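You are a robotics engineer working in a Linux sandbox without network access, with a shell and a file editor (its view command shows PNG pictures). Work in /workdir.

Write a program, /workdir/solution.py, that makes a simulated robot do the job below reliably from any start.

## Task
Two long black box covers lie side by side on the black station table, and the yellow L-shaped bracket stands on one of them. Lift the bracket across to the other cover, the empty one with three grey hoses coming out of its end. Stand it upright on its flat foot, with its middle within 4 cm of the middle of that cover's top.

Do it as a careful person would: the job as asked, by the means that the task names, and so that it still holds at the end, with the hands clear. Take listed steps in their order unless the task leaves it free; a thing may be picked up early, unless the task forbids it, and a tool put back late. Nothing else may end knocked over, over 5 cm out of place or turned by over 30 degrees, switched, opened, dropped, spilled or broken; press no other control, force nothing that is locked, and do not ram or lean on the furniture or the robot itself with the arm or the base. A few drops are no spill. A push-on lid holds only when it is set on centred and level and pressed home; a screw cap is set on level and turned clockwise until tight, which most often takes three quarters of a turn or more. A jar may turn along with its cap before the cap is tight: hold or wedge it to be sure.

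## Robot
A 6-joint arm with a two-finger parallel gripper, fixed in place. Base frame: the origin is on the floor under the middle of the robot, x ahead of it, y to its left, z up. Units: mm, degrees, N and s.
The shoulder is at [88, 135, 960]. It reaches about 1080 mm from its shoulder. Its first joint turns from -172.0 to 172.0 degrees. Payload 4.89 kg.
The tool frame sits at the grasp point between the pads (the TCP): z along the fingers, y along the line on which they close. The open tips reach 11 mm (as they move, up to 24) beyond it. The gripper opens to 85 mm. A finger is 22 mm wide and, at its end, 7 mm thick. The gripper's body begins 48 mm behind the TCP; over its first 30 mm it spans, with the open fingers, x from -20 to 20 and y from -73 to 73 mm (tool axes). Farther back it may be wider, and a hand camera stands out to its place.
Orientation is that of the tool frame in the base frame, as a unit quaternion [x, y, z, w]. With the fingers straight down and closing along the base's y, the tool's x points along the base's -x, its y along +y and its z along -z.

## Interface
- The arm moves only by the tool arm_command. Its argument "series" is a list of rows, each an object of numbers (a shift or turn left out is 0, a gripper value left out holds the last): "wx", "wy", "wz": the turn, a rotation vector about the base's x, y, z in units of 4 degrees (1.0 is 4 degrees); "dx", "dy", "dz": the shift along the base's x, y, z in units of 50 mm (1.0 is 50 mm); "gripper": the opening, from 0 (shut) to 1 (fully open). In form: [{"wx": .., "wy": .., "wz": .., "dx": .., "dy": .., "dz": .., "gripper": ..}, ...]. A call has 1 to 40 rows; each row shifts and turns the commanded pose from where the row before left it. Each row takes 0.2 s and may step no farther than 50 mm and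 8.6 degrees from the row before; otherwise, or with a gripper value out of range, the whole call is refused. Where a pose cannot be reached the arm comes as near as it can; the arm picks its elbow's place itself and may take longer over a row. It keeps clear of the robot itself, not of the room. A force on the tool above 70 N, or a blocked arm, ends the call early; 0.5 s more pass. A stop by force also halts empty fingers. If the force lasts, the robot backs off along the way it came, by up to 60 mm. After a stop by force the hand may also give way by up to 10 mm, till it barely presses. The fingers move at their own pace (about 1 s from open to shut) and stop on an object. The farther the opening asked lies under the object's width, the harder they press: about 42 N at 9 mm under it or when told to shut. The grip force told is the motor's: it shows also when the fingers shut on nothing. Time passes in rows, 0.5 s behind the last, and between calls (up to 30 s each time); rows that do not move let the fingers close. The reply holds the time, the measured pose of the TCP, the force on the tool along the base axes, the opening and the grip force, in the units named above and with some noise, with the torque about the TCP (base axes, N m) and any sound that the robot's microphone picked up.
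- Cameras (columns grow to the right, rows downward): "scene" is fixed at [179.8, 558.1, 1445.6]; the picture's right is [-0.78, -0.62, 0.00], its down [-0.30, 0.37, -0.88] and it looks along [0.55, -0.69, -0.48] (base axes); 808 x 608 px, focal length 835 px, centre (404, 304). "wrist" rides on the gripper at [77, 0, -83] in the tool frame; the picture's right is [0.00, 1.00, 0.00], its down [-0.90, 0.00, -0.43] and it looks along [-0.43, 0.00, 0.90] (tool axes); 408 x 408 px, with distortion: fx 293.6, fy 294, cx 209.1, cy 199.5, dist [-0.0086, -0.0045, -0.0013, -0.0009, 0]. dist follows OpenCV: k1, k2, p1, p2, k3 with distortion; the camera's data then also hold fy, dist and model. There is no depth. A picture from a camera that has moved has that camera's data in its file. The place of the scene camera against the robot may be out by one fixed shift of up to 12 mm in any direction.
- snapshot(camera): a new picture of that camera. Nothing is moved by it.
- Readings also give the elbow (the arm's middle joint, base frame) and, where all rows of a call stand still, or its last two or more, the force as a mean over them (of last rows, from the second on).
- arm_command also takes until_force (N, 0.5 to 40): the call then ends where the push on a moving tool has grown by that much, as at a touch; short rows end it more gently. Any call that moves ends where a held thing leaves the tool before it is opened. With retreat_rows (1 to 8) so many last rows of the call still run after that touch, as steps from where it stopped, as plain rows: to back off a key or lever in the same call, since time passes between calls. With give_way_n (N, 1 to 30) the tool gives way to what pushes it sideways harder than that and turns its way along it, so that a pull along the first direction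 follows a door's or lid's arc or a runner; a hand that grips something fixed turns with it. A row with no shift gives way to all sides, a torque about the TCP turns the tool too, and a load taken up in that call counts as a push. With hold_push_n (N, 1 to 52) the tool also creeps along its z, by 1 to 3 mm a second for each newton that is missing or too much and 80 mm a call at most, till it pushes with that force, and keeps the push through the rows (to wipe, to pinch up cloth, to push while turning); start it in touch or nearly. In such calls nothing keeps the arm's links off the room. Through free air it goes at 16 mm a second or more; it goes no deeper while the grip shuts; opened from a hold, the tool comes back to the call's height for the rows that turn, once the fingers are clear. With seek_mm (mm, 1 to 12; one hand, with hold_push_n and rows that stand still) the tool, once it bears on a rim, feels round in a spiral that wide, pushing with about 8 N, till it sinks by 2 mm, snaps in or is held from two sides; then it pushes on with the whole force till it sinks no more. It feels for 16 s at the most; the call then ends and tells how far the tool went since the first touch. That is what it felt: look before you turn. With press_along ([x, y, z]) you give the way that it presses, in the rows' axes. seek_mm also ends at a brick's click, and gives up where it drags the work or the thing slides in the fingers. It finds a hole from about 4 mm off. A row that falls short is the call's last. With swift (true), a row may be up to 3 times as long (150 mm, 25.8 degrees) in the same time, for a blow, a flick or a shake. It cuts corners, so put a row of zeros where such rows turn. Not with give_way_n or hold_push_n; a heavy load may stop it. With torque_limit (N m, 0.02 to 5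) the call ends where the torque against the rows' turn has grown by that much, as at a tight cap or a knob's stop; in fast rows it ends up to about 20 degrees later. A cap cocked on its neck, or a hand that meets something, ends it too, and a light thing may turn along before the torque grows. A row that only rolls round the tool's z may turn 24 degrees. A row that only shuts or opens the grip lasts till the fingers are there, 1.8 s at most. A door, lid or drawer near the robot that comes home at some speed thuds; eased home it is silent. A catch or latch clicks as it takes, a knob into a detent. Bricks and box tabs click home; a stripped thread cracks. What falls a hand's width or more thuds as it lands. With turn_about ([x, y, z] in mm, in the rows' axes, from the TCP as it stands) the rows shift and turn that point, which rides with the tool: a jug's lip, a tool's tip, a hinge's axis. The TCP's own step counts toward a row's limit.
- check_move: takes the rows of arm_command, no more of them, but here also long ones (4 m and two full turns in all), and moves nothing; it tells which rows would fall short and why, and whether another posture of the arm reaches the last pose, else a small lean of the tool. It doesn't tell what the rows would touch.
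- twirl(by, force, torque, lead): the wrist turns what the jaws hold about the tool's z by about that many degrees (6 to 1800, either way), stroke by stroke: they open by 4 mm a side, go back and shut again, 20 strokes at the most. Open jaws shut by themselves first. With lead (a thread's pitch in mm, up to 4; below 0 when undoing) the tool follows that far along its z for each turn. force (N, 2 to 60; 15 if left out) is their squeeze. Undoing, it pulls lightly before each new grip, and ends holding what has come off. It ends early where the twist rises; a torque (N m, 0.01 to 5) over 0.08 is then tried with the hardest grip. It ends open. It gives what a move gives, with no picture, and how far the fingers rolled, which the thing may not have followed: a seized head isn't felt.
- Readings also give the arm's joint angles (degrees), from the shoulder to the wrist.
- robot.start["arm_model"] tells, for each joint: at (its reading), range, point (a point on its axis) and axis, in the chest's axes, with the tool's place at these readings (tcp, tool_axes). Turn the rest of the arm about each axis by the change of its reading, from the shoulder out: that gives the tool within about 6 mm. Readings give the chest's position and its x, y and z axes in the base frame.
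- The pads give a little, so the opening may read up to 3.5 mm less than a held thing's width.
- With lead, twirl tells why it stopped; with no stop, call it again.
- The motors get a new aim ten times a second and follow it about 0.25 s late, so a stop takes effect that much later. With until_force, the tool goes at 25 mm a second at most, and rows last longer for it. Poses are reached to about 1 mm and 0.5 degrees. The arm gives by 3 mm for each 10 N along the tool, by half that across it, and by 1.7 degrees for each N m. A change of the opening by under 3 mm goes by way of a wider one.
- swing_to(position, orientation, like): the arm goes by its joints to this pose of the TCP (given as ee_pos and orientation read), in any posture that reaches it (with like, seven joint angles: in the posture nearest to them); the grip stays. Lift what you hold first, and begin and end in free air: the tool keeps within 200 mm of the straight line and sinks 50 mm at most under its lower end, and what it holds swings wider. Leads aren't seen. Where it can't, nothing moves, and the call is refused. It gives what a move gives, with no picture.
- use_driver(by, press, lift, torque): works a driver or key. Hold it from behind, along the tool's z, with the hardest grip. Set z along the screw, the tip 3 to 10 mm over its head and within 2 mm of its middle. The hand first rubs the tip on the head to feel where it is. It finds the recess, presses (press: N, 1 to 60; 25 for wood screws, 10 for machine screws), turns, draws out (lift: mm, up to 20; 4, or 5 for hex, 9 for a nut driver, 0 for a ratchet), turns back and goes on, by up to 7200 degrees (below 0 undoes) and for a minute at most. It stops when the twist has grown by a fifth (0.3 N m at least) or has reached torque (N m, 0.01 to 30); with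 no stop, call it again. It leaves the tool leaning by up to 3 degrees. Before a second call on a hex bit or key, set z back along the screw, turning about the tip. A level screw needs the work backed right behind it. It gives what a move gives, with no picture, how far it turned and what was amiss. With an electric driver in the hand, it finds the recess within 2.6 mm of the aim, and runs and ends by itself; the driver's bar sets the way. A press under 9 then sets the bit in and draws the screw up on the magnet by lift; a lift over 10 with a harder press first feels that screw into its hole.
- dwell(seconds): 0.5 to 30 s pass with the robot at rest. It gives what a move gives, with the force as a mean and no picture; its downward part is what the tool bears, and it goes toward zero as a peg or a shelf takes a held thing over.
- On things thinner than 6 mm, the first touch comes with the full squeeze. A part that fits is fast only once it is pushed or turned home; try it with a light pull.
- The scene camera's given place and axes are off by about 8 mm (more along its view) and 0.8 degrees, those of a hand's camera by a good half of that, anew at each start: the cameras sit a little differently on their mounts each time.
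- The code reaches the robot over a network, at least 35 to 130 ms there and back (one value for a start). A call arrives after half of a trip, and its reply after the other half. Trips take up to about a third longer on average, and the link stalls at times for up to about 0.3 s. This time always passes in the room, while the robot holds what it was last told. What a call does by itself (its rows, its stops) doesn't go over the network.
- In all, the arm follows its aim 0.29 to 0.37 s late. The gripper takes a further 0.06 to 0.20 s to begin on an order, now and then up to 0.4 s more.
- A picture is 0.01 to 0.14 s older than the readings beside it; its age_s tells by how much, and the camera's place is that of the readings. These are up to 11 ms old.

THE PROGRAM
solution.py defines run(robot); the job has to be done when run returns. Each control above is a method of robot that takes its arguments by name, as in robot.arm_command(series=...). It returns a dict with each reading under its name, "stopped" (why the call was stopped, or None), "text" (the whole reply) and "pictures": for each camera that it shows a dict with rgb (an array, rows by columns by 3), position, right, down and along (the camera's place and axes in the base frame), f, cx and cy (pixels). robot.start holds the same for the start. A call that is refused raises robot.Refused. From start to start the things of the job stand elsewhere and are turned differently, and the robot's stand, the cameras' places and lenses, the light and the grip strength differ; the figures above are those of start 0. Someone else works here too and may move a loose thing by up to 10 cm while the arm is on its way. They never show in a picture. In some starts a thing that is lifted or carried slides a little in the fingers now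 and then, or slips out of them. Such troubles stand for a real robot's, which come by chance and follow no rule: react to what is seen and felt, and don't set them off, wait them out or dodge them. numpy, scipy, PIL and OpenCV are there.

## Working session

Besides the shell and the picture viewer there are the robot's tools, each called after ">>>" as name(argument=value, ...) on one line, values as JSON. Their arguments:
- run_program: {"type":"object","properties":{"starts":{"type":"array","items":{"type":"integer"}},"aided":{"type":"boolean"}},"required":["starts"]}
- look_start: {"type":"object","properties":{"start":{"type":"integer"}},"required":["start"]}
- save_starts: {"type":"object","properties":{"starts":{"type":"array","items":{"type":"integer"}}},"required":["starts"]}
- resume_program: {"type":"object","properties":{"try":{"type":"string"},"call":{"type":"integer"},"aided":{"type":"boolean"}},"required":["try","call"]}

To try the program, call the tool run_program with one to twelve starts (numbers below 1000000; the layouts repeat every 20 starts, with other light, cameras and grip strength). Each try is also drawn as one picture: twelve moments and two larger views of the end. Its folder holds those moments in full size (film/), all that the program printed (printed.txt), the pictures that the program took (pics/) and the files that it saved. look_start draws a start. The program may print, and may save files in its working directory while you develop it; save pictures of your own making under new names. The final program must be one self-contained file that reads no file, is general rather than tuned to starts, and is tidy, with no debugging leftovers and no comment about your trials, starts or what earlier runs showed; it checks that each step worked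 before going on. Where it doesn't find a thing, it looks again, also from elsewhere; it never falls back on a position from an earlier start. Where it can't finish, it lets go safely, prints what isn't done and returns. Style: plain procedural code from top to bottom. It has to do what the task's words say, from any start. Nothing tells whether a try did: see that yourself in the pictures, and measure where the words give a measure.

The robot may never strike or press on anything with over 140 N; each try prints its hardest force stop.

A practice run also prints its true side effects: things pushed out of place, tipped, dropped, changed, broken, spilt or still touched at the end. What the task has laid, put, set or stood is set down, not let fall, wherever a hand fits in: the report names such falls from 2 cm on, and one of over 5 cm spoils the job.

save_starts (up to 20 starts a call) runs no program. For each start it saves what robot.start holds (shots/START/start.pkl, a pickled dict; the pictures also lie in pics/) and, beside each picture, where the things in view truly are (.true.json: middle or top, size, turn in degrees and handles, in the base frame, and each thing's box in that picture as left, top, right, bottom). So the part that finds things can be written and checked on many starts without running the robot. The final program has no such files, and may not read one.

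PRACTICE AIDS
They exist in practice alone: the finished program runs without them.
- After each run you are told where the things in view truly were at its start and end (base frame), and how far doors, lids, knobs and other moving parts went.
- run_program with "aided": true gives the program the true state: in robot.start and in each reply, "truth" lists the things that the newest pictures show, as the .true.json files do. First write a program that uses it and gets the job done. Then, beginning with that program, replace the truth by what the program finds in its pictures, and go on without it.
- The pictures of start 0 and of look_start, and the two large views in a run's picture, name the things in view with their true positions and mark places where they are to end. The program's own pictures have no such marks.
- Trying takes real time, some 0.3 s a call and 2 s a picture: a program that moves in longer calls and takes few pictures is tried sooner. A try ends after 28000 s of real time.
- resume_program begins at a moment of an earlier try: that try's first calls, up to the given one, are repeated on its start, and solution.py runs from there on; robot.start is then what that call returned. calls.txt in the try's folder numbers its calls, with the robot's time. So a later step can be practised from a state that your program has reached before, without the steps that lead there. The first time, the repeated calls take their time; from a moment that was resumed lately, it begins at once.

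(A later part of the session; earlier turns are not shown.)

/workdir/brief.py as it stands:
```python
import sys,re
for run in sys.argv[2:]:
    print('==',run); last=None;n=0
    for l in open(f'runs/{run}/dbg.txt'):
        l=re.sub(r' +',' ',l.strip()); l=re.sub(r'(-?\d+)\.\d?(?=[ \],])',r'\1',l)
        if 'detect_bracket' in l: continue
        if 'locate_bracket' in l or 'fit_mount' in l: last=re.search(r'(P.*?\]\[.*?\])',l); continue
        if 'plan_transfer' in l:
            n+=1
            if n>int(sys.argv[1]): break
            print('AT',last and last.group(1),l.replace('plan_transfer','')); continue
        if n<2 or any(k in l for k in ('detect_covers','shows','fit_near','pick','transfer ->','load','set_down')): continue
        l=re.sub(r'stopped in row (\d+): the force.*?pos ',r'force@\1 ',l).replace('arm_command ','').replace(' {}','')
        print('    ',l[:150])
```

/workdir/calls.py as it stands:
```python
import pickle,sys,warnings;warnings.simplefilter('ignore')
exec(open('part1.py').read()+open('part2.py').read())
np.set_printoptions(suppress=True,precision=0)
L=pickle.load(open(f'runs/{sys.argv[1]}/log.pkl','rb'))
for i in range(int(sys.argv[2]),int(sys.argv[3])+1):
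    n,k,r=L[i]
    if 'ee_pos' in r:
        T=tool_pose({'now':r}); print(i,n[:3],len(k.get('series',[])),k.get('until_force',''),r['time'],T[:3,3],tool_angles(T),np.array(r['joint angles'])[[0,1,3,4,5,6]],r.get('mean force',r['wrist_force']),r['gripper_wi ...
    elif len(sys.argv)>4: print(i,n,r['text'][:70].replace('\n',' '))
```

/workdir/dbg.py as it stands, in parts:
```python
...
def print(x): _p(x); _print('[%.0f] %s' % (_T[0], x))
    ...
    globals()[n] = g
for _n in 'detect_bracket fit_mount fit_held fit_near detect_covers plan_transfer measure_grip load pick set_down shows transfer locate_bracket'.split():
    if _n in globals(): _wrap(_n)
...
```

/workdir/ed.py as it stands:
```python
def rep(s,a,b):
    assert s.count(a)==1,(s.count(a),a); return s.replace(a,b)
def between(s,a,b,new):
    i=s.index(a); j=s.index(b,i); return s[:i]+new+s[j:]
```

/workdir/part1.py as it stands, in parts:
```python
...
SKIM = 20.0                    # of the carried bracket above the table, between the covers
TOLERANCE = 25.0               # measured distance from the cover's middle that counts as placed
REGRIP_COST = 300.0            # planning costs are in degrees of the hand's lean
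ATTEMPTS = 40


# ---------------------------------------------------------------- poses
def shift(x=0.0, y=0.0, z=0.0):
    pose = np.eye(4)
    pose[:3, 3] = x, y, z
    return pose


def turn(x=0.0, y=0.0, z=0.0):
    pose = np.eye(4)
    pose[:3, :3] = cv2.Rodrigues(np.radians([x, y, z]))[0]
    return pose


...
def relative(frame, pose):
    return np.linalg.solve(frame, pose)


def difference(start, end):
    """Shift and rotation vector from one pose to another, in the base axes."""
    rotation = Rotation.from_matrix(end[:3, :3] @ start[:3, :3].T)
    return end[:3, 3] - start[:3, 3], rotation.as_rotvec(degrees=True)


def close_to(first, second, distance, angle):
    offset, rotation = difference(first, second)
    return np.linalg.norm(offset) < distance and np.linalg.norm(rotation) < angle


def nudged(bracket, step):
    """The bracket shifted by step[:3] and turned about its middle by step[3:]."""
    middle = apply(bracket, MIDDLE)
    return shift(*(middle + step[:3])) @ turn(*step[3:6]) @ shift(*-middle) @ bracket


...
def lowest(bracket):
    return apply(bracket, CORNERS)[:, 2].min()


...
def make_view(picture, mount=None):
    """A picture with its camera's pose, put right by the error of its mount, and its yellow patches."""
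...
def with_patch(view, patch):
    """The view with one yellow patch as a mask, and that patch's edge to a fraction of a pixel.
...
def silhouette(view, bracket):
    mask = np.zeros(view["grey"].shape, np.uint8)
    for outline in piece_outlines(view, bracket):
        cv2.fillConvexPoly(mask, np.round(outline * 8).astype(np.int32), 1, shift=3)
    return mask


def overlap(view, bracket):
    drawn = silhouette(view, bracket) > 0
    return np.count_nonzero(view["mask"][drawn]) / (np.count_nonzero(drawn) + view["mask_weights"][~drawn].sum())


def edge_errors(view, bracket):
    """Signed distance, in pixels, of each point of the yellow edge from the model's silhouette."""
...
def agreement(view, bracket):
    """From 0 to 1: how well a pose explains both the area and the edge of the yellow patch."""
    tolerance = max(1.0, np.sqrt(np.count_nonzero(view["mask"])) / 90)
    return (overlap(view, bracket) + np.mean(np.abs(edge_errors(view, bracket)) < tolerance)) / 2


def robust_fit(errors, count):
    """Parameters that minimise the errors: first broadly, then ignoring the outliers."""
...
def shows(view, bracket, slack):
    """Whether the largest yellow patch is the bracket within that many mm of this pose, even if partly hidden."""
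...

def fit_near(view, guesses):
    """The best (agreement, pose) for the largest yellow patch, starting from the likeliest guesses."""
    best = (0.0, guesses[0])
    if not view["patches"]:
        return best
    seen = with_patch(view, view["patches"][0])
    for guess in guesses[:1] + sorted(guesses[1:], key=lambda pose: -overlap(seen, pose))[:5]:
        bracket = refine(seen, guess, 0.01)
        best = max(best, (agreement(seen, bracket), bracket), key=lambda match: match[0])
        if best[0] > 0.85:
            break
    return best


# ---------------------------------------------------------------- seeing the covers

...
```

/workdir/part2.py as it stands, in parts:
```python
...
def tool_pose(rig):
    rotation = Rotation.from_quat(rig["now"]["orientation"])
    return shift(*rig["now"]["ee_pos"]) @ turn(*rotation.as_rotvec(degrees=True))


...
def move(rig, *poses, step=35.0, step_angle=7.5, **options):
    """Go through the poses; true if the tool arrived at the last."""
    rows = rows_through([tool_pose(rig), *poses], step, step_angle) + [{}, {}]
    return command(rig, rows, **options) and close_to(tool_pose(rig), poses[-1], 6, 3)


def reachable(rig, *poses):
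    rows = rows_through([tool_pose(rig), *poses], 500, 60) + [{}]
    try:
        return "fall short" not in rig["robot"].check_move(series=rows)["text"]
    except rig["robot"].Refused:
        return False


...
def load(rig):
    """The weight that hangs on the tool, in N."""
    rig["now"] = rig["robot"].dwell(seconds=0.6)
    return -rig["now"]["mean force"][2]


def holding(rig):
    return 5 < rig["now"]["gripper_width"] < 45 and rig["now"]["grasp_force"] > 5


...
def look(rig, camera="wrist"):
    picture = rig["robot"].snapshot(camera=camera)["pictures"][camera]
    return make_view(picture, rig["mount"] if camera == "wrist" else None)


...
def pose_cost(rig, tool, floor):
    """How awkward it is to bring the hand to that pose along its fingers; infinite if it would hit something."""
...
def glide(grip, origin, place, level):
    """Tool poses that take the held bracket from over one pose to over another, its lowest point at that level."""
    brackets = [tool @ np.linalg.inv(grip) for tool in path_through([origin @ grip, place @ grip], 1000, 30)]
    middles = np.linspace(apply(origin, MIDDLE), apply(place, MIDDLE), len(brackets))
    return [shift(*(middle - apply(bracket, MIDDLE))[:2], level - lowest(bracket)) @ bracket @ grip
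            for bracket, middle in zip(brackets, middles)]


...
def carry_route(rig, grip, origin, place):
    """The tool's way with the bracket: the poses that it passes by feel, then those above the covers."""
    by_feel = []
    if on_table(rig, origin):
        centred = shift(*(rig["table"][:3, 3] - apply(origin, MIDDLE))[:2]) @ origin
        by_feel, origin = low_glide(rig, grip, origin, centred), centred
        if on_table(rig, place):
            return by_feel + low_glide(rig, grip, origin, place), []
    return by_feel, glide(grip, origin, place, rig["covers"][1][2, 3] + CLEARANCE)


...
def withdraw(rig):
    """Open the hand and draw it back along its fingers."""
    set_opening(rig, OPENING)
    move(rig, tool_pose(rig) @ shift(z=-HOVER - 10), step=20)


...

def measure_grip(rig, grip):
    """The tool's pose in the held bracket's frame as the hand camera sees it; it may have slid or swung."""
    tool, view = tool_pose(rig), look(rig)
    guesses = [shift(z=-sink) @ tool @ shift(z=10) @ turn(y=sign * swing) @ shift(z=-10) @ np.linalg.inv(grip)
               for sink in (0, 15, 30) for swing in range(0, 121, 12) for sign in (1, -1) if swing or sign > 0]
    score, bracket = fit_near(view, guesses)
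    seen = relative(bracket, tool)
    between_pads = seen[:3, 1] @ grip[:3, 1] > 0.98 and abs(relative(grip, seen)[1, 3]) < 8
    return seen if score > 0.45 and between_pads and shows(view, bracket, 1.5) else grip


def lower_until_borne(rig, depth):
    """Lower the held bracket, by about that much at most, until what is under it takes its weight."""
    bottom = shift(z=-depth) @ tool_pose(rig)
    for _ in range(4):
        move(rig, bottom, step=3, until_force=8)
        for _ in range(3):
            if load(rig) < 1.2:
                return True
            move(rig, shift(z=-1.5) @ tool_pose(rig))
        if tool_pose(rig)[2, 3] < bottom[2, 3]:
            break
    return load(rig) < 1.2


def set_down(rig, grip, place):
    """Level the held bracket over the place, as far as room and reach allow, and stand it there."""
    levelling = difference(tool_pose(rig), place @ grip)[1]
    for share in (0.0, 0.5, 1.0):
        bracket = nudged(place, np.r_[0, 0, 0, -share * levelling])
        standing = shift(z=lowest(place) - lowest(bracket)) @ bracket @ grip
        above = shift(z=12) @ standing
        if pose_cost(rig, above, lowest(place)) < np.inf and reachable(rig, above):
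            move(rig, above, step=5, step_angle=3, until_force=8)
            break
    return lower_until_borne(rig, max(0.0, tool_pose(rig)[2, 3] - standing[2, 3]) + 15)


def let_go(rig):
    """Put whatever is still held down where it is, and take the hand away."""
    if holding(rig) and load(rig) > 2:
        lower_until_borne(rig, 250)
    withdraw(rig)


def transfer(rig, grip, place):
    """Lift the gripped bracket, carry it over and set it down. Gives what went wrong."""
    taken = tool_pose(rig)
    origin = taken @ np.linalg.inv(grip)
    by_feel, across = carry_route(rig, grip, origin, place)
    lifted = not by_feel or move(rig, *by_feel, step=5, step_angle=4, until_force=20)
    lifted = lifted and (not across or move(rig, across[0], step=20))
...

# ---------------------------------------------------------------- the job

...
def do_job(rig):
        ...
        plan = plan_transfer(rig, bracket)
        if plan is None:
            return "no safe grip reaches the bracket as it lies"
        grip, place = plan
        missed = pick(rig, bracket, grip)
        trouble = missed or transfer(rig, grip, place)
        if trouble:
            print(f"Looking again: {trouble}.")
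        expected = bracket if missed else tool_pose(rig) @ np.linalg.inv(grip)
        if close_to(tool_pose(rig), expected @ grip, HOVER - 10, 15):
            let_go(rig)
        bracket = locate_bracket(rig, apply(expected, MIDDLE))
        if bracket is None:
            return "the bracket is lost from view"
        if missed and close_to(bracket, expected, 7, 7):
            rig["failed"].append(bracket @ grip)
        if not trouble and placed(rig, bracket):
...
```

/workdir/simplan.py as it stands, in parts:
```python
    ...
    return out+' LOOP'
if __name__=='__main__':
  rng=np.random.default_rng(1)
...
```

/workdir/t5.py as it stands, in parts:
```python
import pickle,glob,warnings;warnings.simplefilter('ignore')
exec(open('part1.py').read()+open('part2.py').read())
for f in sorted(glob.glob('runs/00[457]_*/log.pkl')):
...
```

View /workdir/z2.png

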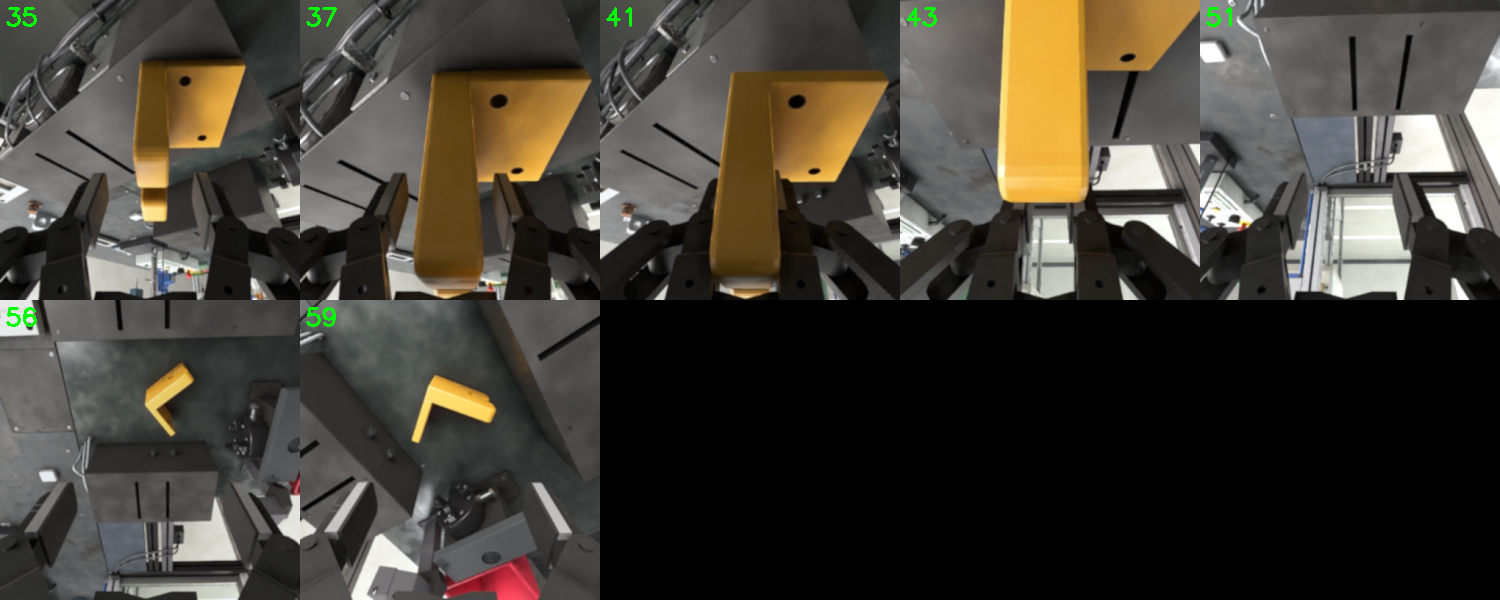

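```bash
cd /workdir && cp part1.py part1_v3.py && cp part2.py part2_v3.py && cat > held.py <<'E'
# collect (run, call, picture, tool, planned grip, mount) for every in-hand picture
import pickle,glob,re,warnings;warnings.simplefilter('ignore')
exec(open('part1.py').read()+open('part2.py').read())
def P(s):
    out=[]
    for a,b in re.findall(r'P\[(.*?)\]\[(.*?)\]',s):
        T=np.eye(4);T[:3,3]=np.array(a.split(),float);T[:3,:3]=Rotation.from_euler('ZYX',np.array(b.split(),float),degrees=True).as_matrix();out.append(T)
    return out
cases=[]
for f in sorted(glob.glob('runs/0*/log.pkl')):
    run=f[5:-8]
    if run[:3] in('001','002','003','008'): continue
    L=pickle.load(open(f,'rb')); plans=[];mount=None
    for l in open(f'runs/{run}/dbg.txt'):
        if 'fit_mount' in l: mount=P(l)[1]
        if 'plan_transfer' in l and P(l): plans.append((float(re.search(r'\[(.*?)\]',l).group(1)),P(l)[0]))
    now=None
    for i,(n,k,r) in enumerate(L):
        if n in('arm_command','dwell'): now=r
        if n=='snapshot' and 'wrist' in r['pictures'] and now and holding({'now':now}):
            g=[p for t,p in plans if t<now['time']][-1]
            cases.append(dict(run=run,i=i,pic=r['pictures']['wrist'],tool=tool_pose({'now':now}),grip=g,mount=mount,w=now['gripper_width'],F=now['wrist_force'][2],gf=now['grasp_force']))
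pickle.dump(cases,open('held.pkl','wb'));print(len(cases))
E
python held.py
cat > t6.py <<'E'
import pickle,time,warnings;warnings.simplefilter('ignore')
exec(open('part1.py').read()+open('part2.py').read())
np.set_printoptions(suppress=True,precision=0)
def slid(grip, step):
    return grip @ shift(*step[:3]) @ turn(*step[3:])
def fit_held(view, tool, grip):
    seen = with_patch(view, view["patches"][0])
    def bracket(g): return tool @ np.linalg.inv(g)
    def fitted(guess):
        stiffness = np.array([0.01, 0.1, 0.01, 0.3, 0.01, 0.3])
        step = robust_fit(lambda s: np.r_[edge_errors(seen, bracket(slid(guess, s))), np.tile(s * stiffness, 10)], 6)
        return agreement(seen, bracket(slid(guess, step))), slid(guess, step)
    best = fitted(grip)
    if best[0] < 0.8:
        guesses = [slid(grip, (x, 0, z, 0, swing, 0)) for x in range(-45, 46, 15) for z in range(-45, 1, 15) for swing in range(-120, 121, 15)]
        guesses.sort(key=lambda g: -overlap(seen, bracket(g)))
        best = max([best, *map(fitted, guesses[:6])], key=lambda m: m[0])
    return best
def job(c):
    v=make_view(c['pic'],c['mount'])
    if not v['patches']: return (c['run'],c['i'],'nopatch')
    t=time.time(); s,g=fit_held(v,c['tool'],c['grip']); t=time.time()-t
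    d=relative(c['grip'],g); rv=Rotation.from_matrix(d[:3,:3]).as_rotvec(degrees=True)
    sh=shows(v,c['tool']@np.linalg.inv(g),1.5)
    return c['run'],c['i'],round(s,2),bool(sh),d[:3,3],rv,g[:3,3],c['w'],c['F'],round(t,1)
if __name__=='__main__':
    from multiprocessing import Pool
    R=Pool(8).map(job,pickle.load(open('held.pkl','rb')))
    print(np.percentile([r[2] for r in R if len(r)>3],[0,5,25,50])*100)
    for r in R:
        if len(r)==3 or r[2]<0.7 or not r[3] or np.abs(r[4]).max()>12 or np.abs(r[5]).max()>10: print(*r)
E
OMP_NUM_THREADS=1 python t6.py
```

```text
153
[58. 72. 94. 96.]
005_start15 88 0.7 True [ 14. -11. -53.] [-12.  -1.  -4.] [ -1. -61.  16.] 10.8 -6.7 2.7
005_start15 119 0.62 True [ 12.  -3. -11.] [ 1.  0. -1.] [-10. -32.   8.] 10.6 -6.7 1.9
005_start15 123 0.6 True [ 17.  -4. -17.] [-0. -1. -1.] [-10. -40.   9.] 10.6 -6.5 2.9
005_start17 31 1.0 True [ -9.   1. -26.] [ 1.  5. -0.] [ 1. 32. 82.] 19.8 -7.7 0.2
005_start17 35 0.92 True [ -8.   1. -26.] [ 0.  5. -0.] [ 1. 32. 82.] 19.8 -7.1 0.4
006_start14 87 0.98 True [-16.   2. -38.] [1. 3. 0.] [ 5. 33. 95.] 20.1 -5.9 0.3
006_start14 256 1.0 True [-3. -1.  1.] [ 1. 11.  1.] [30. 41. 80.] 38.7 -3.5 0.2
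006_start14 334 0.99 True [ -5.   0. -19.] [ 0. -0.  1.] [ 1. 31. 74.] 20.1 -6.9 0.2
006_start14 453 1.0 True [ -8.  -1. -42.] [-1.  0.  1.] [ 3. 32. 98.] 19.9 -6.6 0.3
006_start2 239 1.0 True [-5.  0. -3.] [ 1. 13. -0.] [-31.  13.  88.] 38.6 -4.6 0.2
006_start2 270 1.0 True [-5.  0. -2.] [ 1. 13. -0.] [-31.  14.  88.] 38.7 -3.5 0.3
006_start2 339 1.0 True [-5.  0. -2.] [ 1. 12. -0.] [-31.  14.  88.] 38.6 -3.8 0.2
006_start2 370 1.0 True [-7.  0. -2.] [ 1. 11.  0.] [-31.  14.  90.] 38.6 -3.8 0.2
006_start5 90 0.93 True [-3.  1. -3.] [-1. 15.  1.] [30. 14. 91.] 38.7 -3.3 0.2
006_start7 83 0.58 False [111.   0. -80.] [  4. -16.   5.] [-31. 182.  84.] 38.8 -3.1 3.1
006_start7 112 0.75 True [18.  2.  6.] [ -0. -35.   1.] [29. 33. 96.] 38.5 -5.6 1.7
006_start8 63 0.62 True [ 4. -1.  1.] [  0. -14.   0.] [30. 17. 87.] 39.2 -1.7 2.2
009_start108 131 0.69 True [-1.  1.  1.] [-0. -0. -0.] [ 3. 32. 51.] 21.1 -7.0 1.4
009_start109 43 0.97 True [-43.   1. -32.] [  0. -30.  -2.] [-22.  30. 106.] 20.0 2.3 0.5
009_start109 93 0.95 True [ 18.  -1. -13.] [ 0.  0. -1.] [-36.  30.  52.] 20.1 -6.8 0.2
009_start109 157 0.67 True [ 2. -1. -1.] [ 0.  1. -1.] [  9. -18.   4.] 10.8 -4.7 1.2
```

```bash
cd /workdir && python - <<'E'
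from ed import *
s=open('part1.py').read()
s=rep(s,'''def difference(start, end):''','''def carried(tool, grip):
    """The bracket's pose, given the tool's; a grip is the tool's pose in the bracket's frame."""
    return tool @ np.linalg.inv(grip)


def difference(start, end):''')
s=between(s,'def fit_near(','# ---------------------------------------------------------------- seeing the covers','''def slid(grip, step):
    return grip @ shift(*step[:3]) @ turn(*step[3:])


def refine_grip(view, tool, grip):
    """Fit the grip to the yellow edge, as (agreement, grip); between the pads the bracket only slides and swings."""
    stiffness = np.array([0.01, 0.1, 0.01, 0.3, 0.01, 0.3])
    step = robust_fit(lambda s: np.r_[edge_errors(view, carried(tool, slid(grip, s))), np.tile(s * stiffness, 10)], 6)
    return agreement(view, carried(tool, slid(grip, step))), slid(grip, step)


def detect_grip(view, tool, grip):
    """The grip as the picture shows it, given the last known one; None if it cannot be made out."""
    if not view["patches"]:
        return None
    seen = with_patch(view, view["patches"][0])
    matches = [refine_grip(seen, tool, grip)]
    if matches[0][0] < 0.8:
        steps = itertools.product(range(-45, 46, 15), [0], range(-45, 1, 15), [0], range(-120, 121, 15), [0])
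        guesses = sorted((slid(grip, step) for step in steps), key=lambda guess: -overlap(seen, carried(tool, guess)))
        matches += [refine_grip(seen, tool, guess) for guess in guesses[:6]]
    for score, match in sorted(matches, key=lambda item: -item[0]):
        between_pads = match[:3, 1] @ grip[:3, 1] > 0.98 and abs(relative(grip, match)[1, 3]) < 8
        if score > 0.45 and between_pads and shows(view, carried(tool, match), 1.5):
            return match
    return grip if shows(view, carried(tool, grip), 8) else None


''')
open('part1.py','w').write(s)

s=open('part2.py').read()
s=between(s,'def measure_grip(','def lower_until_borne(','')
s=between(s,'def lower_until_borne(','# ---------------------------------------------------------------- the job','''def lower_until_borne(rig, depth):
    """Lower the held bracket, by about that much at most; true once what is under it takes its weight."""
    bottom = shift(z=-depth) @ tool_pose(rig)
    for _ in range(4):
        if not holding(rig) or tool_pose(rig)[2, 3] < bottom[2, 3]:
            break
        move(rig, bottom, step=3, until_force=8)
        for _ in range(3):
            if load(rig) < 1.2:
                return holding(rig)
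            move(rig, shift(z=-1.5) @ tool_pose(rig))
    return holding(rig) and load(rig) < 1.2


def set_down(rig, grip, place):
    """Level the held bracket over the place, as far as room and reach allow, and stand it there."""
    sunk = lowest(place) + 12 - lowest(carried(tool_pose(rig), grip))
    if sunk > 6:
        move(rig, shift(z=sunk) @ tool_pose(rig), **BY_FEEL)
    levelling = difference(tool_pose(rig), place @ grip)[1]
    for share in (0.0, 0.5, 1.0):
        bracket = nudged(place, np.r_[0, 0, 0, -share * levelling])
        above = shift(z=lowest(place) + 12 - lowest(bracket)) @ bracket @ grip
        possible = holding(rig) and pose_cost(rig, above, lowest(place)) < np.inf and reachable(rig, above)
        if possible and move(rig, above, step=5, step_angle=3, until_force=10):
            return lower_until_borne(rig, 27)
    return False


def let_go(rig):
    """Put whatever is still held down where it is, and take the hand away."""
    if holding(rig) and load(rig) > 2:
        lower_until_borne(rig, 250)
    withdraw(rig)


def carry_across(rig, route, planned, actual):
    """Follow the route, higher by what the bracket has sunk in the fingers. Gives what went wrong."""
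    sunk = max(lowest(carried(tool, planned)) - lowest(carried(tool, actual)) for tool in route)
    higher = [shift(z=sunk) @ tool for tool in route]
    if sunk > 8 and reachable(rig, *higher):
        route = higher
    arrived = move(rig, *route, step=25, step_angle=6)
    if not holding(rig):
        return "the bracket slipped out of the fingers on the way"
    return None if arrived or move(rig, route[-1], **BY_FEEL) else "the carry was stopped"


def transfer(rig, grip, place):
    """Lift the gripped bracket, carry it over and set it down. Gives what went wrong."""
    taken = tool_pose(rig)
    origin = carried(taken, grip)
    low, across = carry_route(rig, grip, origin, place)
    for poses, pace in ((low, BY_FEEL), (across[:1], {"step": 20})):
        if poses and not move(rig, *poses, **pace) and holding(rig):
            rig["failed"].append(taken)
            return "the lift was stopped"
        if poses and load(rig) < 2:
            return "the fingers do not bear the bracket after the lift"
    actual = detect_grip(look(rig), tool_pose(rig), grip)
    if across and (actual is None or not close_to(actual, grip, np.inf, 20)):
        rig["failed"].append(taken)
    if across and actual is not None:
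        if not close_to(actual, grip, 25, 20):
            lifted = carried(across[0], grip)
            set_down(rig, actual, shift(z=lowest(origin) - lowest(lifted)) @ lifted)
            return "the bracket moved in the fingers"
        trouble = carry_across(rig, across, grip, actual)
        if trouble:
            return trouble
        actual = detect_grip(look(rig), tool_pose(rig), actual)
    if actual is None:
        return "the held bracket cannot be made out"
    return None if set_down(rig, actual, place) else "the bracket did not come down as planned"


''')
s=s.replace('[tool @ np.linalg.inv(grip) for tool in path_through','[carried(tool, grip) for tool in path_through')
s=rep(s,'tool_pose(rig) @ np.linalg.inv(grip)','carried(tool_pose(rig), grip)')
s=s.replace('by_feel','low')
s=rep(s,'the poses that it passes by feel, then those above the covers','the poses low between the covers, then those above them')
open('part2.py','w').write(s)
s=open('part1.py').read()
s=rep(s,'ATTEMPTS = 40\n','ATTEMPTS = 40\nBY_FEEL = {"step": 5, "step_angle": 4, "until_force": 20}   # pace of a move in which the bracket may touch\n')
open('part1.py','w').write(s)
E
grep -n "linalg.inv" part2.py; awk 'length>120{print FILENAME": "FNR": "length}' part1.py part2.py
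sed -i 's/fit_held fit_near/detect_grip/' dbg.py; sed -i "s/'fit_near',//" brief.py
cat > t6.py <<'E'
import pickle,time,warnings;warnings.simplefilter('ignore')
exec(open('part1.py').read()+open('part2.py').read())
np.set_printoptions(suppress=True,precision=0)
def job(c):
    v=make_view(c['pic'],c['mount'])
    t=time.time(); g=detect_grip(v,c['tool'],c['grip']); t=time.time()-t
    if g is None or g is c['grip']: return (c['run'],c['i'],'None' if g is None else 'kept')
    d=relative(c['grip'],g); rv=Rotation.from_matrix(d[:3,:3]).as_rotvec(degrees=True)
    return c['run'],c['i'],d[:3,3],rv,g[:3,3],round(t,1)
if __name__=='__main__':
    from multiprocessing import Pool
    for r in Pool(8).map(job,pickle.load(open('held.pkl','rb'))):
        if len(r)==3 or np.abs(r[2]).max()>12 or np.abs(r[3]).max()>16: print(*r)
E
OMP_NUM_THREADS=1 python t6.py; head -50 runs/009_start109/calls.txt | tail -14 | cut -c1-120
```

```text
241:        local = apply(np.linalg.inv(cover), points)
262:    local = apply(np.linalg.inv(rig["table"]), points)
296:    points = np.vstack([rig["hand"], apply(np.linalg.inv(grip), MIDDLE + 0.8 * (CORNERS - MIDDLE))])
005_start15 88 [24. -5. -3.] [  3. -27.   1.] [ 22. -16.  10.] 3.9
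005_start15 123 [ 17.  -4. -17.] [-0. -1. -1.] [-10. -40.   9.] 3.5
005_start17 31 [ -9.   1. -26.] [ 1.  5. -0.] [ 1. 32. 82.] 0.2
005_start17 35 [ -8.   1. -26.] [ 0.  5. -0.] [ 1. 32. 82.] 0.3
006_start14 87 [-16.   2. -38.] [1. 3. 0.] [ 5. 33. 95.] 0.6
006_start14 334 [ -5.   0. -19.] [ 0. -0.  1.] [ 1. 31. 74.] 0.4
006_start14 453 [ -8.  -1. -42.] [-1.  0.  1.] [ 3. 32. 98.] 0.2
006_start7 112 [18.  2.  6.] [ -0. -35.   1.] [29. 33. 96.] 1.8
009_start109 43 [-43.   1. -32.] [  0. -30.  -2.] [-22.  30. 106.] 0.6
009_start109 93 [ 18.  -1. -13.] [ 0.  0. -1.] [-36.  30.  52.] 0.1
37 35.5 s snapshot
38 37.6 s arm_command
39 39.3 s arm_command
40 40.5 s dwell
41 40.5 s snapshot
42 45.7 s arm_command
43 45.8 s snapshot
44 46.0 s check_move
45 47.2 s arm_command
46 48.5 s arm_command
47 49.7 s dwell
48 50.9 s dwell
49 52.8 s arm_command
50 55.0 s arm_command
```

```bash
cd /workdir && cat > t7.py <<'E'
import pickle,time,warnings;warnings.simplefilter('ignore')
exec(open('part1.py').read()+open('part2.py').read())
np.set_printoptions(suppress=True,precision=0)
ims=[]
for c in pickle.load(open('held.pkl','rb')):
    v=make_view(c['pic'],c['mount']); seen=with_patch(v,v['patches'][0]); s0,g0=refine_grip(seen,c['tool'],c['grip'])
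    if s0>0.8: continue
    g=detect_grip(v,c['tool'],c['grip'])
    f=lambda g:(relative(c['grip'],g)[:3,3],Rotation.from_matrix(relative(c['grip'],g)[:3,:3]).as_rotvec(degrees=True))
    if close_to(g,g0,4,3): continue
    print(c['run'],c['i'],round(s0,2),shows(v,carried(c['tool'],g0),1.5),*f(g0),'->',*f(g),c['F'])
    im=c['pic']['rgb'][:,:,::-1].copy()
    for gg,col in((c['grip'],(255,0,0)),(g0,(0,255,0)),(g,(0,0,255))):
        cv2.drawContours(im,cv2.findContours(silhouette(v,carried(c['tool'],gg)),cv2.RETR_EXTERNAL,cv2.CHAIN_APPROX_NONE)[0],-1,col,1)
    ims.append(im)
while len(ims)%4: ims.append(ims[0]*0)
cv2.imwrite('z.png',np.vstack([np.hstack(ims[j:j+4]) for j in range(0,len(ims),4)]))
E
OMP_NUM_THREADS=1 python t7.py
```

```text
006_start7 112 0.35 False [ 17.   7. -43.] [15. -5. -9.] -> [18.  2.  6.] [ -0. -35.   1.] -5.6
009_start109 43 0.29 False [-3.  5. 15.] [ -0. -24.  -1.] -> [-43.   1. -32.] [  0. -30.  -2.] 2.3
```

View /workdir/z.png

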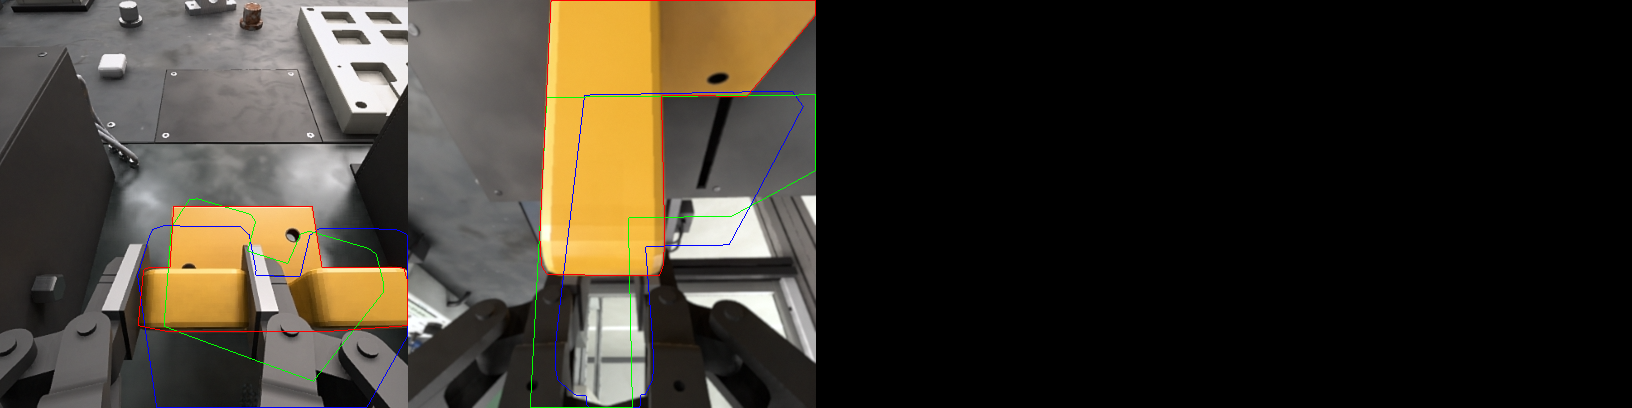

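```bash
cd /workdir && grep -E "fit_mount|detect_covers" runs/009_start109/dbg.txt | cut -c1-160 && sed -n '/^# -* handling/,$p' part2.py
```

```text
  [12.1] fit_mount -> (0.87, P[655.2 120.6 878.6][141.7  -0.    0. ], P[ 4.2 -0.4 -4.3][ 1.  -0.7 -0.3])
  [12.1] detect_covers -> (P[1037.2  -17.4  878.6][0. 0. 0.], P[649.2 -25.4 878.6][0. 0. 0.])
  [17.5] detect_covers -> (P[1039.7  -31.4  878.6][-2.  0.  0.])
  [21.9] detect_covers -> (P[652.3 -35.9 878.6][0. 0. 0.])
# ---------------------------------------------------------------- handling

def withdraw(rig):
    """Open the hand and draw it back along its fingers."""
    set_opening(rig, OPENING)
    move(rig, tool_pose(rig) @ shift(z=-HOVER - 10), step=20)


def pick(rig, bracket, grip):
    """Approach in stages, check after each that the bracket is still there, and close. Gives what went wrong."""
    set_opening(rig, OPENING)
    for back in (HOVER, 0.66 * HOVER, 0):
        target = bracket @ grip @ shift(z=-back)
        arrived = travel(rig, target) if back == HOVER else move(rig, target, step=5, until_force=6)
        if not shows(look(rig), bracket, 5):
            return "the bracket does not show where it was"
        if not arrived:
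            return "the hand was stopped on its way to the bracket"
    set_opening(rig, 0)
    return None if holding(rig) else "the fingers shut without a hold"


def lower_until_borne(rig, depth):
    """Lower the held bracket, by about that much at most; true once what is under it takes its weight."""
    bottom = shift(z=-depth) @ tool_pose(rig)
    for _ in range(4):
        if not holding(rig) or tool_pose(rig)[2, 3] < bottom[2, 3]:
            break
        move(rig, bottom, step=3, until_force=8)
        for _ in range(3):
            if load(rig) < 1.2:
                return holding(rig)
            move(rig, shift(z=-1.5) @ tool_pose(rig))
    return holding(rig) and load(rig) < 1.2


def set_down(rig, grip, place):
    """Level the held bracket over the place, as far as room and reach allow, and stand it there."""
    sunk = lowest(place) + 12 - lowest(carried(tool_pose(rig), grip))
    if sunk > 6:
        move(rig, shift(z=sunk) @ tool_pose(rig), **BY_FEEL)
    levelling = difference(tool_pose(rig), place @ grip)[1]
    for share in (0.0, 0.5, 1.0):
        bracket = nudged(place, np.r_[0, 0, 0, -share * levelling])
        above = shift(z=lowest(place) + 12 - lowest(bracket)) @ bracket @ grip
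        possible = holding(rig) and pose_cost(rig, above, lowest(place)) < np.inf and reachable(rig, above)
        if possible and move(rig, above, step=5, step_angle=3, until_force=10):
            return lower_until_borne(rig, 27)
    return False


def let_go(rig):
    """Put whatever is still held down where it is, and take the hand away."""
    if holding(rig) and load(rig) > 2:
        lower_until_borne(rig, 250)
    withdraw(rig)


def carry_across(rig, route, planned, actual):
    """Follow the route, higher by what the bracket has sunk in the fingers. Gives what went wrong."""
    sunk = max(lowest(carried(tool, planned)) - lowest(carried(tool, actual)) for tool in route)
    higher = [shift(z=sunk) @ tool for tool in route]
    if sunk > 8 and reachable(rig, *higher):
        route = higher
    arrived = move(rig, *route, step=25, step_angle=6)
    if not holding(rig):
        return "the bracket slipped out of the fingers on the way"
    return None if arrived or move(rig, route[-1], **BY_FEEL) else "the carry was stopped"


def transfer(rig, grip, place):
    """Lift the gripped bracket, carry it over and set it down. Gives what went wrong."""
    taken = tool_pose(rig)
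    origin = carried(taken, grip)
    low, across = carry_route(rig, grip, origin, place)
    for poses, pace in ((low, BY_FEEL), (across[:1], {"step": 20})):
        if poses and not move(rig, *poses, **pace) and holding(rig):
            rig["failed"].append(taken)
            return "the lift was stopped"
        if poses and load(rig) < 2:
            return "the fingers do not bear the bracket after the lift"
    actual = detect_grip(look(rig), tool_pose(rig), grip)
    if across and (actual is None or not close_to(actual, grip, np.inf, 20)):
        rig["failed"].append(taken)
    if across and actual is not None:
        if not close_to(actual, grip, 25, 20):
            lifted = carried(across[0], grip)
            set_down(rig, actual, shift(z=lowest(origin) - lowest(lifted)) @ lifted)
            return "the bracket moved in the fingers"
        trouble = carry_across(rig, across, grip, actual)
        if trouble:
            return trouble
        actual = detect_grip(look(rig), tool_pose(rig), actual)
    if actual is None:
        return "the held bracket cannot be made out"
    return None if set_down(rig, actual, place) else "the bracket did not come down as planned"


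# ---------------------------------------------------------------- the job

def placed(rig, bracket):
    """Whether the bracket stands on the goal's middle, and is still seen there with the hand well clear."""
    goal = rig["covers"][1]
    if not (stands_on(goal, bracket) and close_to(goal, bracket, TOLERANCE, np.inf)):
        return False
    view = look_at(rig, apply(bracket, MIDDLE), 0, 25, 400)
    return shows(view, bracket, 10) and not close_to(tool_pose(rig), bracket, 2 * HOVER, np.inf)


def do_job(rig):
    """Gives None when the bracket stands on the goal, else what is not done."""
    bracket = survey_bracket(rig)
    if bracket is None:
        return "the yellow bracket was not found"
    rig["free_height"] = bracket[2, 3] + 148
    rig["covers"] = find_covers(rig, bracket)
    if rig["covers"] is None:
        return "the empty cover was not found"
    home, goal = rig["covers"]
    rig["table"] = goal @ shift(relative(goal, home)[0, 3] / 2, 0, -COVER_HEIGHT)
    rig["stages"] = staging_places(rig)
    for _ in range(ATTEMPTS):
        plan = plan_transfer(rig, bracket)
        if plan is None:
            return "no safe grip reaches the bracket as it lies"
        grip, place = plan
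        missed = pick(rig, bracket, grip)
        trouble = missed or transfer(rig, grip, place)
        if trouble:
            print(f"Looking again: {trouble}.")
        expected = bracket if missed else carried(tool_pose(rig), grip)
        if close_to(tool_pose(rig), expected @ grip, HOVER - 10, 15):
            let_go(rig)
        bracket = locate_bracket(rig, apply(expected, MIDDLE))
        if bracket is None:
            return "the bracket is lost from view"
        if missed and close_to(bracket, expected, 7, 7):
            rig["failed"].append(bracket @ grip)
        if not trouble and placed(rig, bracket):
            distance = np.linalg.norm(relative(goal, bracket)[:2, 3])
            print(f"Done: the bracket stands {distance:.0f} mm from the middle of the other cover.")
            return None
    return f"the bracket does not stand on the other cover after {ATTEMPTS} attempts"


def run(robot):
    rig = {"robot": robot, "now": robot.start, "mount": None, "grips": all_grips(), "failed": [],
           "free_height": robot.start["ee_pos"][2]}
    rig["camera_in_tool"] = relative(tool_pose(rig), make_view(robot.start["pictures"]["wrist"])["camera"])
    rig["hand"] = hand_points(rig["camera_in_tool"][:3, 3])
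    try:
        problem = do_job(rig)
    except robot.Refused as refusal:
        problem = f"the robot refused a call ({refusal})"
        if holding(rig):
            let_go(rig)
    if problem:
        print(f"Not done: {problem}.")
```

```bash
cd /workdir && python - <<'E'
from ed import *
s=open('part2.py').read()
s=between(s,'def set_down(','def let_go(','''def level_over(rig, grip, place):
    """Bring the held bracket just over the place, as level as room and reach allow; true if it arrived."""
    level = lowest(place) + LAST_GAP
    sunk = level - lowest(carried(tool_pose(rig), grip))
    if sunk > LAST_GAP / 2:
        move(rig, shift(z=sunk) @ tool_pose(rig), **BY_FEEL)
    levelling = difference(tool_pose(rig), place @ grip)[1]
    for share in (0.0, 0.5, 1.0):
        bracket = nudged(place, np.r_[0, 0, 0, -share * levelling])
        above = shift(z=level - lowest(bracket)) @ bracket @ grip
        if pose_cost(rig, above, lowest(place)) < np.inf and reachable(rig, above):
            return holding(rig) and move(rig, above, step=5, step_angle=3, until_force=10)
    return False


def set_down(rig, grip, place):
    """See how the bracket hangs in the fingers, bring it over the place and lower it. Gives what went wrong."""
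    for _ in range(3):
        grip = detect_grip(look(rig), tool_pose(rig), grip) if holding(rig) else None
        if grip is None:
            return "the bracket does not show between the fingers"
        if level_over(rig, grip, place):
            borne = lower_until_borne(rig, LAST_GAP + 15)
            return None if borne else "the bracket was not felt to touch down"
    return "the bracket could not be brought over its place"


''')
s=between(s,'''    actual = detect_grip(look(rig), tool_pose(rig), grip)
    if across and''','# ---------------------------------------------------------------- the job','''    if not across:
        return set_down(rig, grip, place)
    actual = detect_grip(look(rig), tool_pose(rig), grip)
    swung = actual is None or not close_to(actual, grip, np.inf, 20)
    if swung:
        rig["failed"].append(taken)
    if swung or not close_to(actual, grip, 25, np.inf):
        lifted = carried(across[0], grip)
        below = shift(z=lowest(origin) - lowest(lifted)) @ lifted
        return set_down(rig, grip, below) or "the bracket moved in the fingers and was put back down"
    return carry_across(rig, across, grip, actual) or set_down(rig, actual, place)


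''')
open('part2.py','w').write(s)
s=open('part1.py').read()
s=rep(s,'TOLERANCE = 25.0 ','LAST_GAP = 12.0                # under the levelled bracket, before it is lowered by feel\nTOLERANCE = 25.0 ')
open('part1.py','w').write(s)
E
cat > resume109.py <<'E'


# PRACTICE ONLY: continue try 009_start109 after its carry, with what that try had measured until then.
def _P(p, e):
    T = shift(*p); T[:3, :3] = Rotation.from_euler('ZYX', e, degrees=True).as_matrix(); return T
def survey_bracket(rig):
    rig["mount"] = _P([4.2, -0.4, -4.3], [1, -0.7, -0.3]); return _P([655.2, 120.6, 878.6], [141.7, 0, 0])
def find_covers(rig, b): return _P([652.3, -35.9, 878.6], [0, 0, 0]), _P([1039.7, -31.4, 878.6], [-2, 0, 0])
def _once(name, first):
    real = globals()[name]; used = []
    def g(*a):
        if used: return real(*a)
        used.append(1); return first(*a)
    globals()[name] = g
_once('plan_transfer', lambda rig, b: (_P([3.4, 31, 59.4], [0, 25, 180]), rig["covers"][1] @ turn(z=180)))
_once('pick', lambda *a: None)
_once('transfer', lambda rig, grip, place: set_down(rig, grip, place))
_run0 = run
def run(robot):
    robot.start["pictures"].update(robot.snapshot(camera="wrist")["pictures"]); _run0(robot)
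E
cat part1.py part2.py resume109.py dbg.py > solution.py; python -c "exec(open('solution.py').read())"
```

```text
(no output)
```

>>> resume_program(try="009_start109", call=42)

```text
start 109: the program ran to its end; ended at 87 s after 31 calls; force stops 0; side effects: none; picture: runs/010_start109/film.png
truly, at the start (base frame, mm): yellow bracket middle [657.0, 122.0, 928.0], turned 143.0 degrees; right black cover top [1040.0, -30.0, 880.0], turned 0.0 degrees
truly, at the end (base frame, mm): yellow bracket middle [1039.0, -31.0, 928.0], turned 179.0 degrees; right black cover top [1040.0, -30.0, 880.0], turned 0.0 degrees; top chuck jaw middle [930.0, 151.0, 849.0], slid to 0.0 (shut 0.0, open 12.0); left chuck jaw middle [904.0, 151.0, 804.0], slid to 0.0 (shut 0.0, open 12.0); right chuck jaw middle [957.0, 151.0, 804.0], slid to 0.0 (shut 0.0, open 12.0)
truly, parts that move: top chuck jaw slides from 0 (shut) to 12 (open) mm: 0 at the start, 0 to 0 on the way, 0 at the end; left chuck jaw slides from 0 (shut) to 12 (open) mm: 0 at the start, 0 to 0 on the way, 0 at the end; right chuck jaw slides from 0 (shut) to 12 (open) mm: 0 at the start, 0 to 0 on the way, 0 at the end
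[87] Done: the bracket stands 2 mm from the middle of the other cover.
```

```bash
cd /workdir && cut -c1-170 runs/010_start109/dbg.txt; python calls.py 010_start109 0 31 | cut -c1-130; cat part1.py part2.py dbg.py > solution.py
```

```text
  [0.0] plan_transfer -> (P[ 3.4 31.  59.4][  0.  25. 180.], P[1039.7  -31.4  878.6][178.   0.   0.])
  [0.0] pick -> None
  [0.0] shows -> True
  [0.0] detect_grip -> P[-24.1  29.8 100.7][  1.5  49.7 179.6]
  [52.2] #6 arm_command stopped in row 4: the force on the tool changed by as much as was asked; the commanded pos [1061.6, -61.9, 993.0] w=19.9 F=[-0.5, 0.4, -7.1] {}
  [53.4] load -> 5.98
  [55.8] load -> 6.23
  [58.2] load -> 6.58
  [60.8] #13 arm_command stopped in row 4: the force on the tool changed by as much as was asked; the commanded pos [1061.9, -61.7, 988.1] w=19.9 F=[-0.6, -0.3, -6.1] {}
  [62.0] load -> 6.34
  [64.5] load -> 3.98
  [66.9] load -> 0.58
  [66.9] set_down -> None
  [66.9] transfer -> None
  [68.1] load -> 0.34
  [73.1] detect_bracket -> (0.74, P[1014.7  -28.6  898.5][-162.6  -69.6  -15.8], .)
  [82.0] detect_bracket -> (0.96, P[1038.1  -32.   878.3][177.9   0.   -0.2], .)
  [82.0] locate_bracket -> P[1038.1  -32.   878.3][177.9   0.   -0.2]
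  [86.8] shows -> True
Done: the bracket stands 2 mm from the middle of the other cover.
0 sta 0  45.7 [1035.  -63.  984.] [ -2. -25.   0.] [-13.  64.  24. 112.  85. -10.] [-1.51, 0.33, 1.09] 19.9  
3 arm 4 20 47.9 [1036.  -63.  991.] [ -2. -25.   0.] [-13.  64.  23. 112.  85. -10.] [-0.32, 0.04, -5.64] 19.9  
5 arm 11 10 50.9 [1061.  -62.  995.] [ -0. -49.   0.] [-14.  59.  46. 153.  80.  -9.] [-0.84, -0.34, -1.43] 19.9  
6 arm 11 8 52.2 [1062.  -62.  993.] [ -0. -50.   0.] [-14.  59.  46. 154.  80.  -9.] [-0.5, 0.4, -7.1] 19.9 stopped in row 4: the 
7 dwe 0  53.4 [1062.  -63.  994.] [ -1. -49.   1.] [-14.  59.  46. 153.  80.  -9.] [-0.2, 0.1, -5.98] 19.9  
8 arm 3  54.6 [1062.  -62.  992.] [ -1. -49.   1.] [-14.  59.  46. 153.  80.  -9.] [-0.05, -0.21, -6.19] 19.9  
9 dwe 0  55.8 [1062.  -62.  992.] [ -1. -49.   1.] [-14.  59.  46. 153.  80.  -9.] [0.13, -0.26, -6.23] 19.9  
10 arm 3  57.1 [1062.  -62.  991.] [ -1. -49.   1.] [-14.  59.  46. 154.  80.  -9.] [0.04, -0.17, -6.22] 19.9  
11 dwe 0  58.2 [1062.  -62.  991.] [ -1. -49.   1.] [-14.  59.  46. 154.  80.  -9.] [0.1, 0.06, -6.58] 19.9  
12 arm 3  59.5 [1062.  -62.  990.] [ -0. -49.   0.] [-14.  59.  46. 154.  80.  -9.] [-0.1, 0.12, -5.47] 19.9  
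13 arm 10 8 60.8 [1062.  -62.  988.] [ -1. -49.   1.] [-14.  59.  46. 154.  80.  -9.] [-0.6, -0.3, -6.1] 19.9 stopped in row 4: th
14 dwe 0  62.0 [1062.  -62.  989.] [ -1. -49.   1.] [-14.  59.  46. 154.  80.  -9.] [0.26, -0.31, -6.34] 19.9  
15 arm 3  63.3 [1062.  -62.  988.] [ -1. -49.   1.] [-14.  59.  46. 154.  80.  -9.] [0.19, 0.16, -5.14] 19.9  
16 dwe 0  64.5 [1062.  -62.  988.] [ -1. -49.   1.] [-14.  59.  46. 154.  80.  -9.] [0.18, 0.31, -3.98] 19.9  
17 arm 3  65.7 [1062.  -62.  988.] [ -0. -49.   0.] [-14.  60.  46. 153.  80.  -9.] [0.52, -0.02, -1.74] 19.9  
18 dwe 0  66.9 [1062.  -62.  988.] [ -0. -49.   0.] [-14.  60.  46. 153.  80.  -9.] [1.06, 0.3, -0.58] 19.9  
19 dwe 0  68.1 [1062.  -62.  988.] [ -0. -49.   0.] [-14.  60.  46. 153.  80.  -9.] [1.46, 0.36, -0.34] 19.9  
20 arm 3  70.8 [1062.  -62.  987.] [ -1. -49.   0.] [-14.  60.  46. 153.  80.  -9.] [0.12, -0.05, -0.39] 52.2  
21 arm 8  73.1 [ 980.  -62. 1058.] [ -1. -49.   1.] [-15.  43.  66. 158.  78. -10.] [-0.24, 0.33, -0.21] 52.2  
23 arm 3  75.9 [ 979.  -62. 1059.] [ -1. -49.   1.] [-15.  43.  66. 158.  78. -10.] [-0.18, 0.03, 0.1] 85.1  
27 arm 26  82.0 [ 943.  -26. 1161.] [ -1. -18.  -0.] [-11.  52.  18.  87.  87. -10.] [-0.1, 0.04, 0.56] 85.1  
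30 arm 19  86.8 [ 872.  -25. 1181.] [ -2. -25.   0.] [-13.  31.  54. 110.  85. -10.] [0.51, -0.06, 0.5] 85.1  
```

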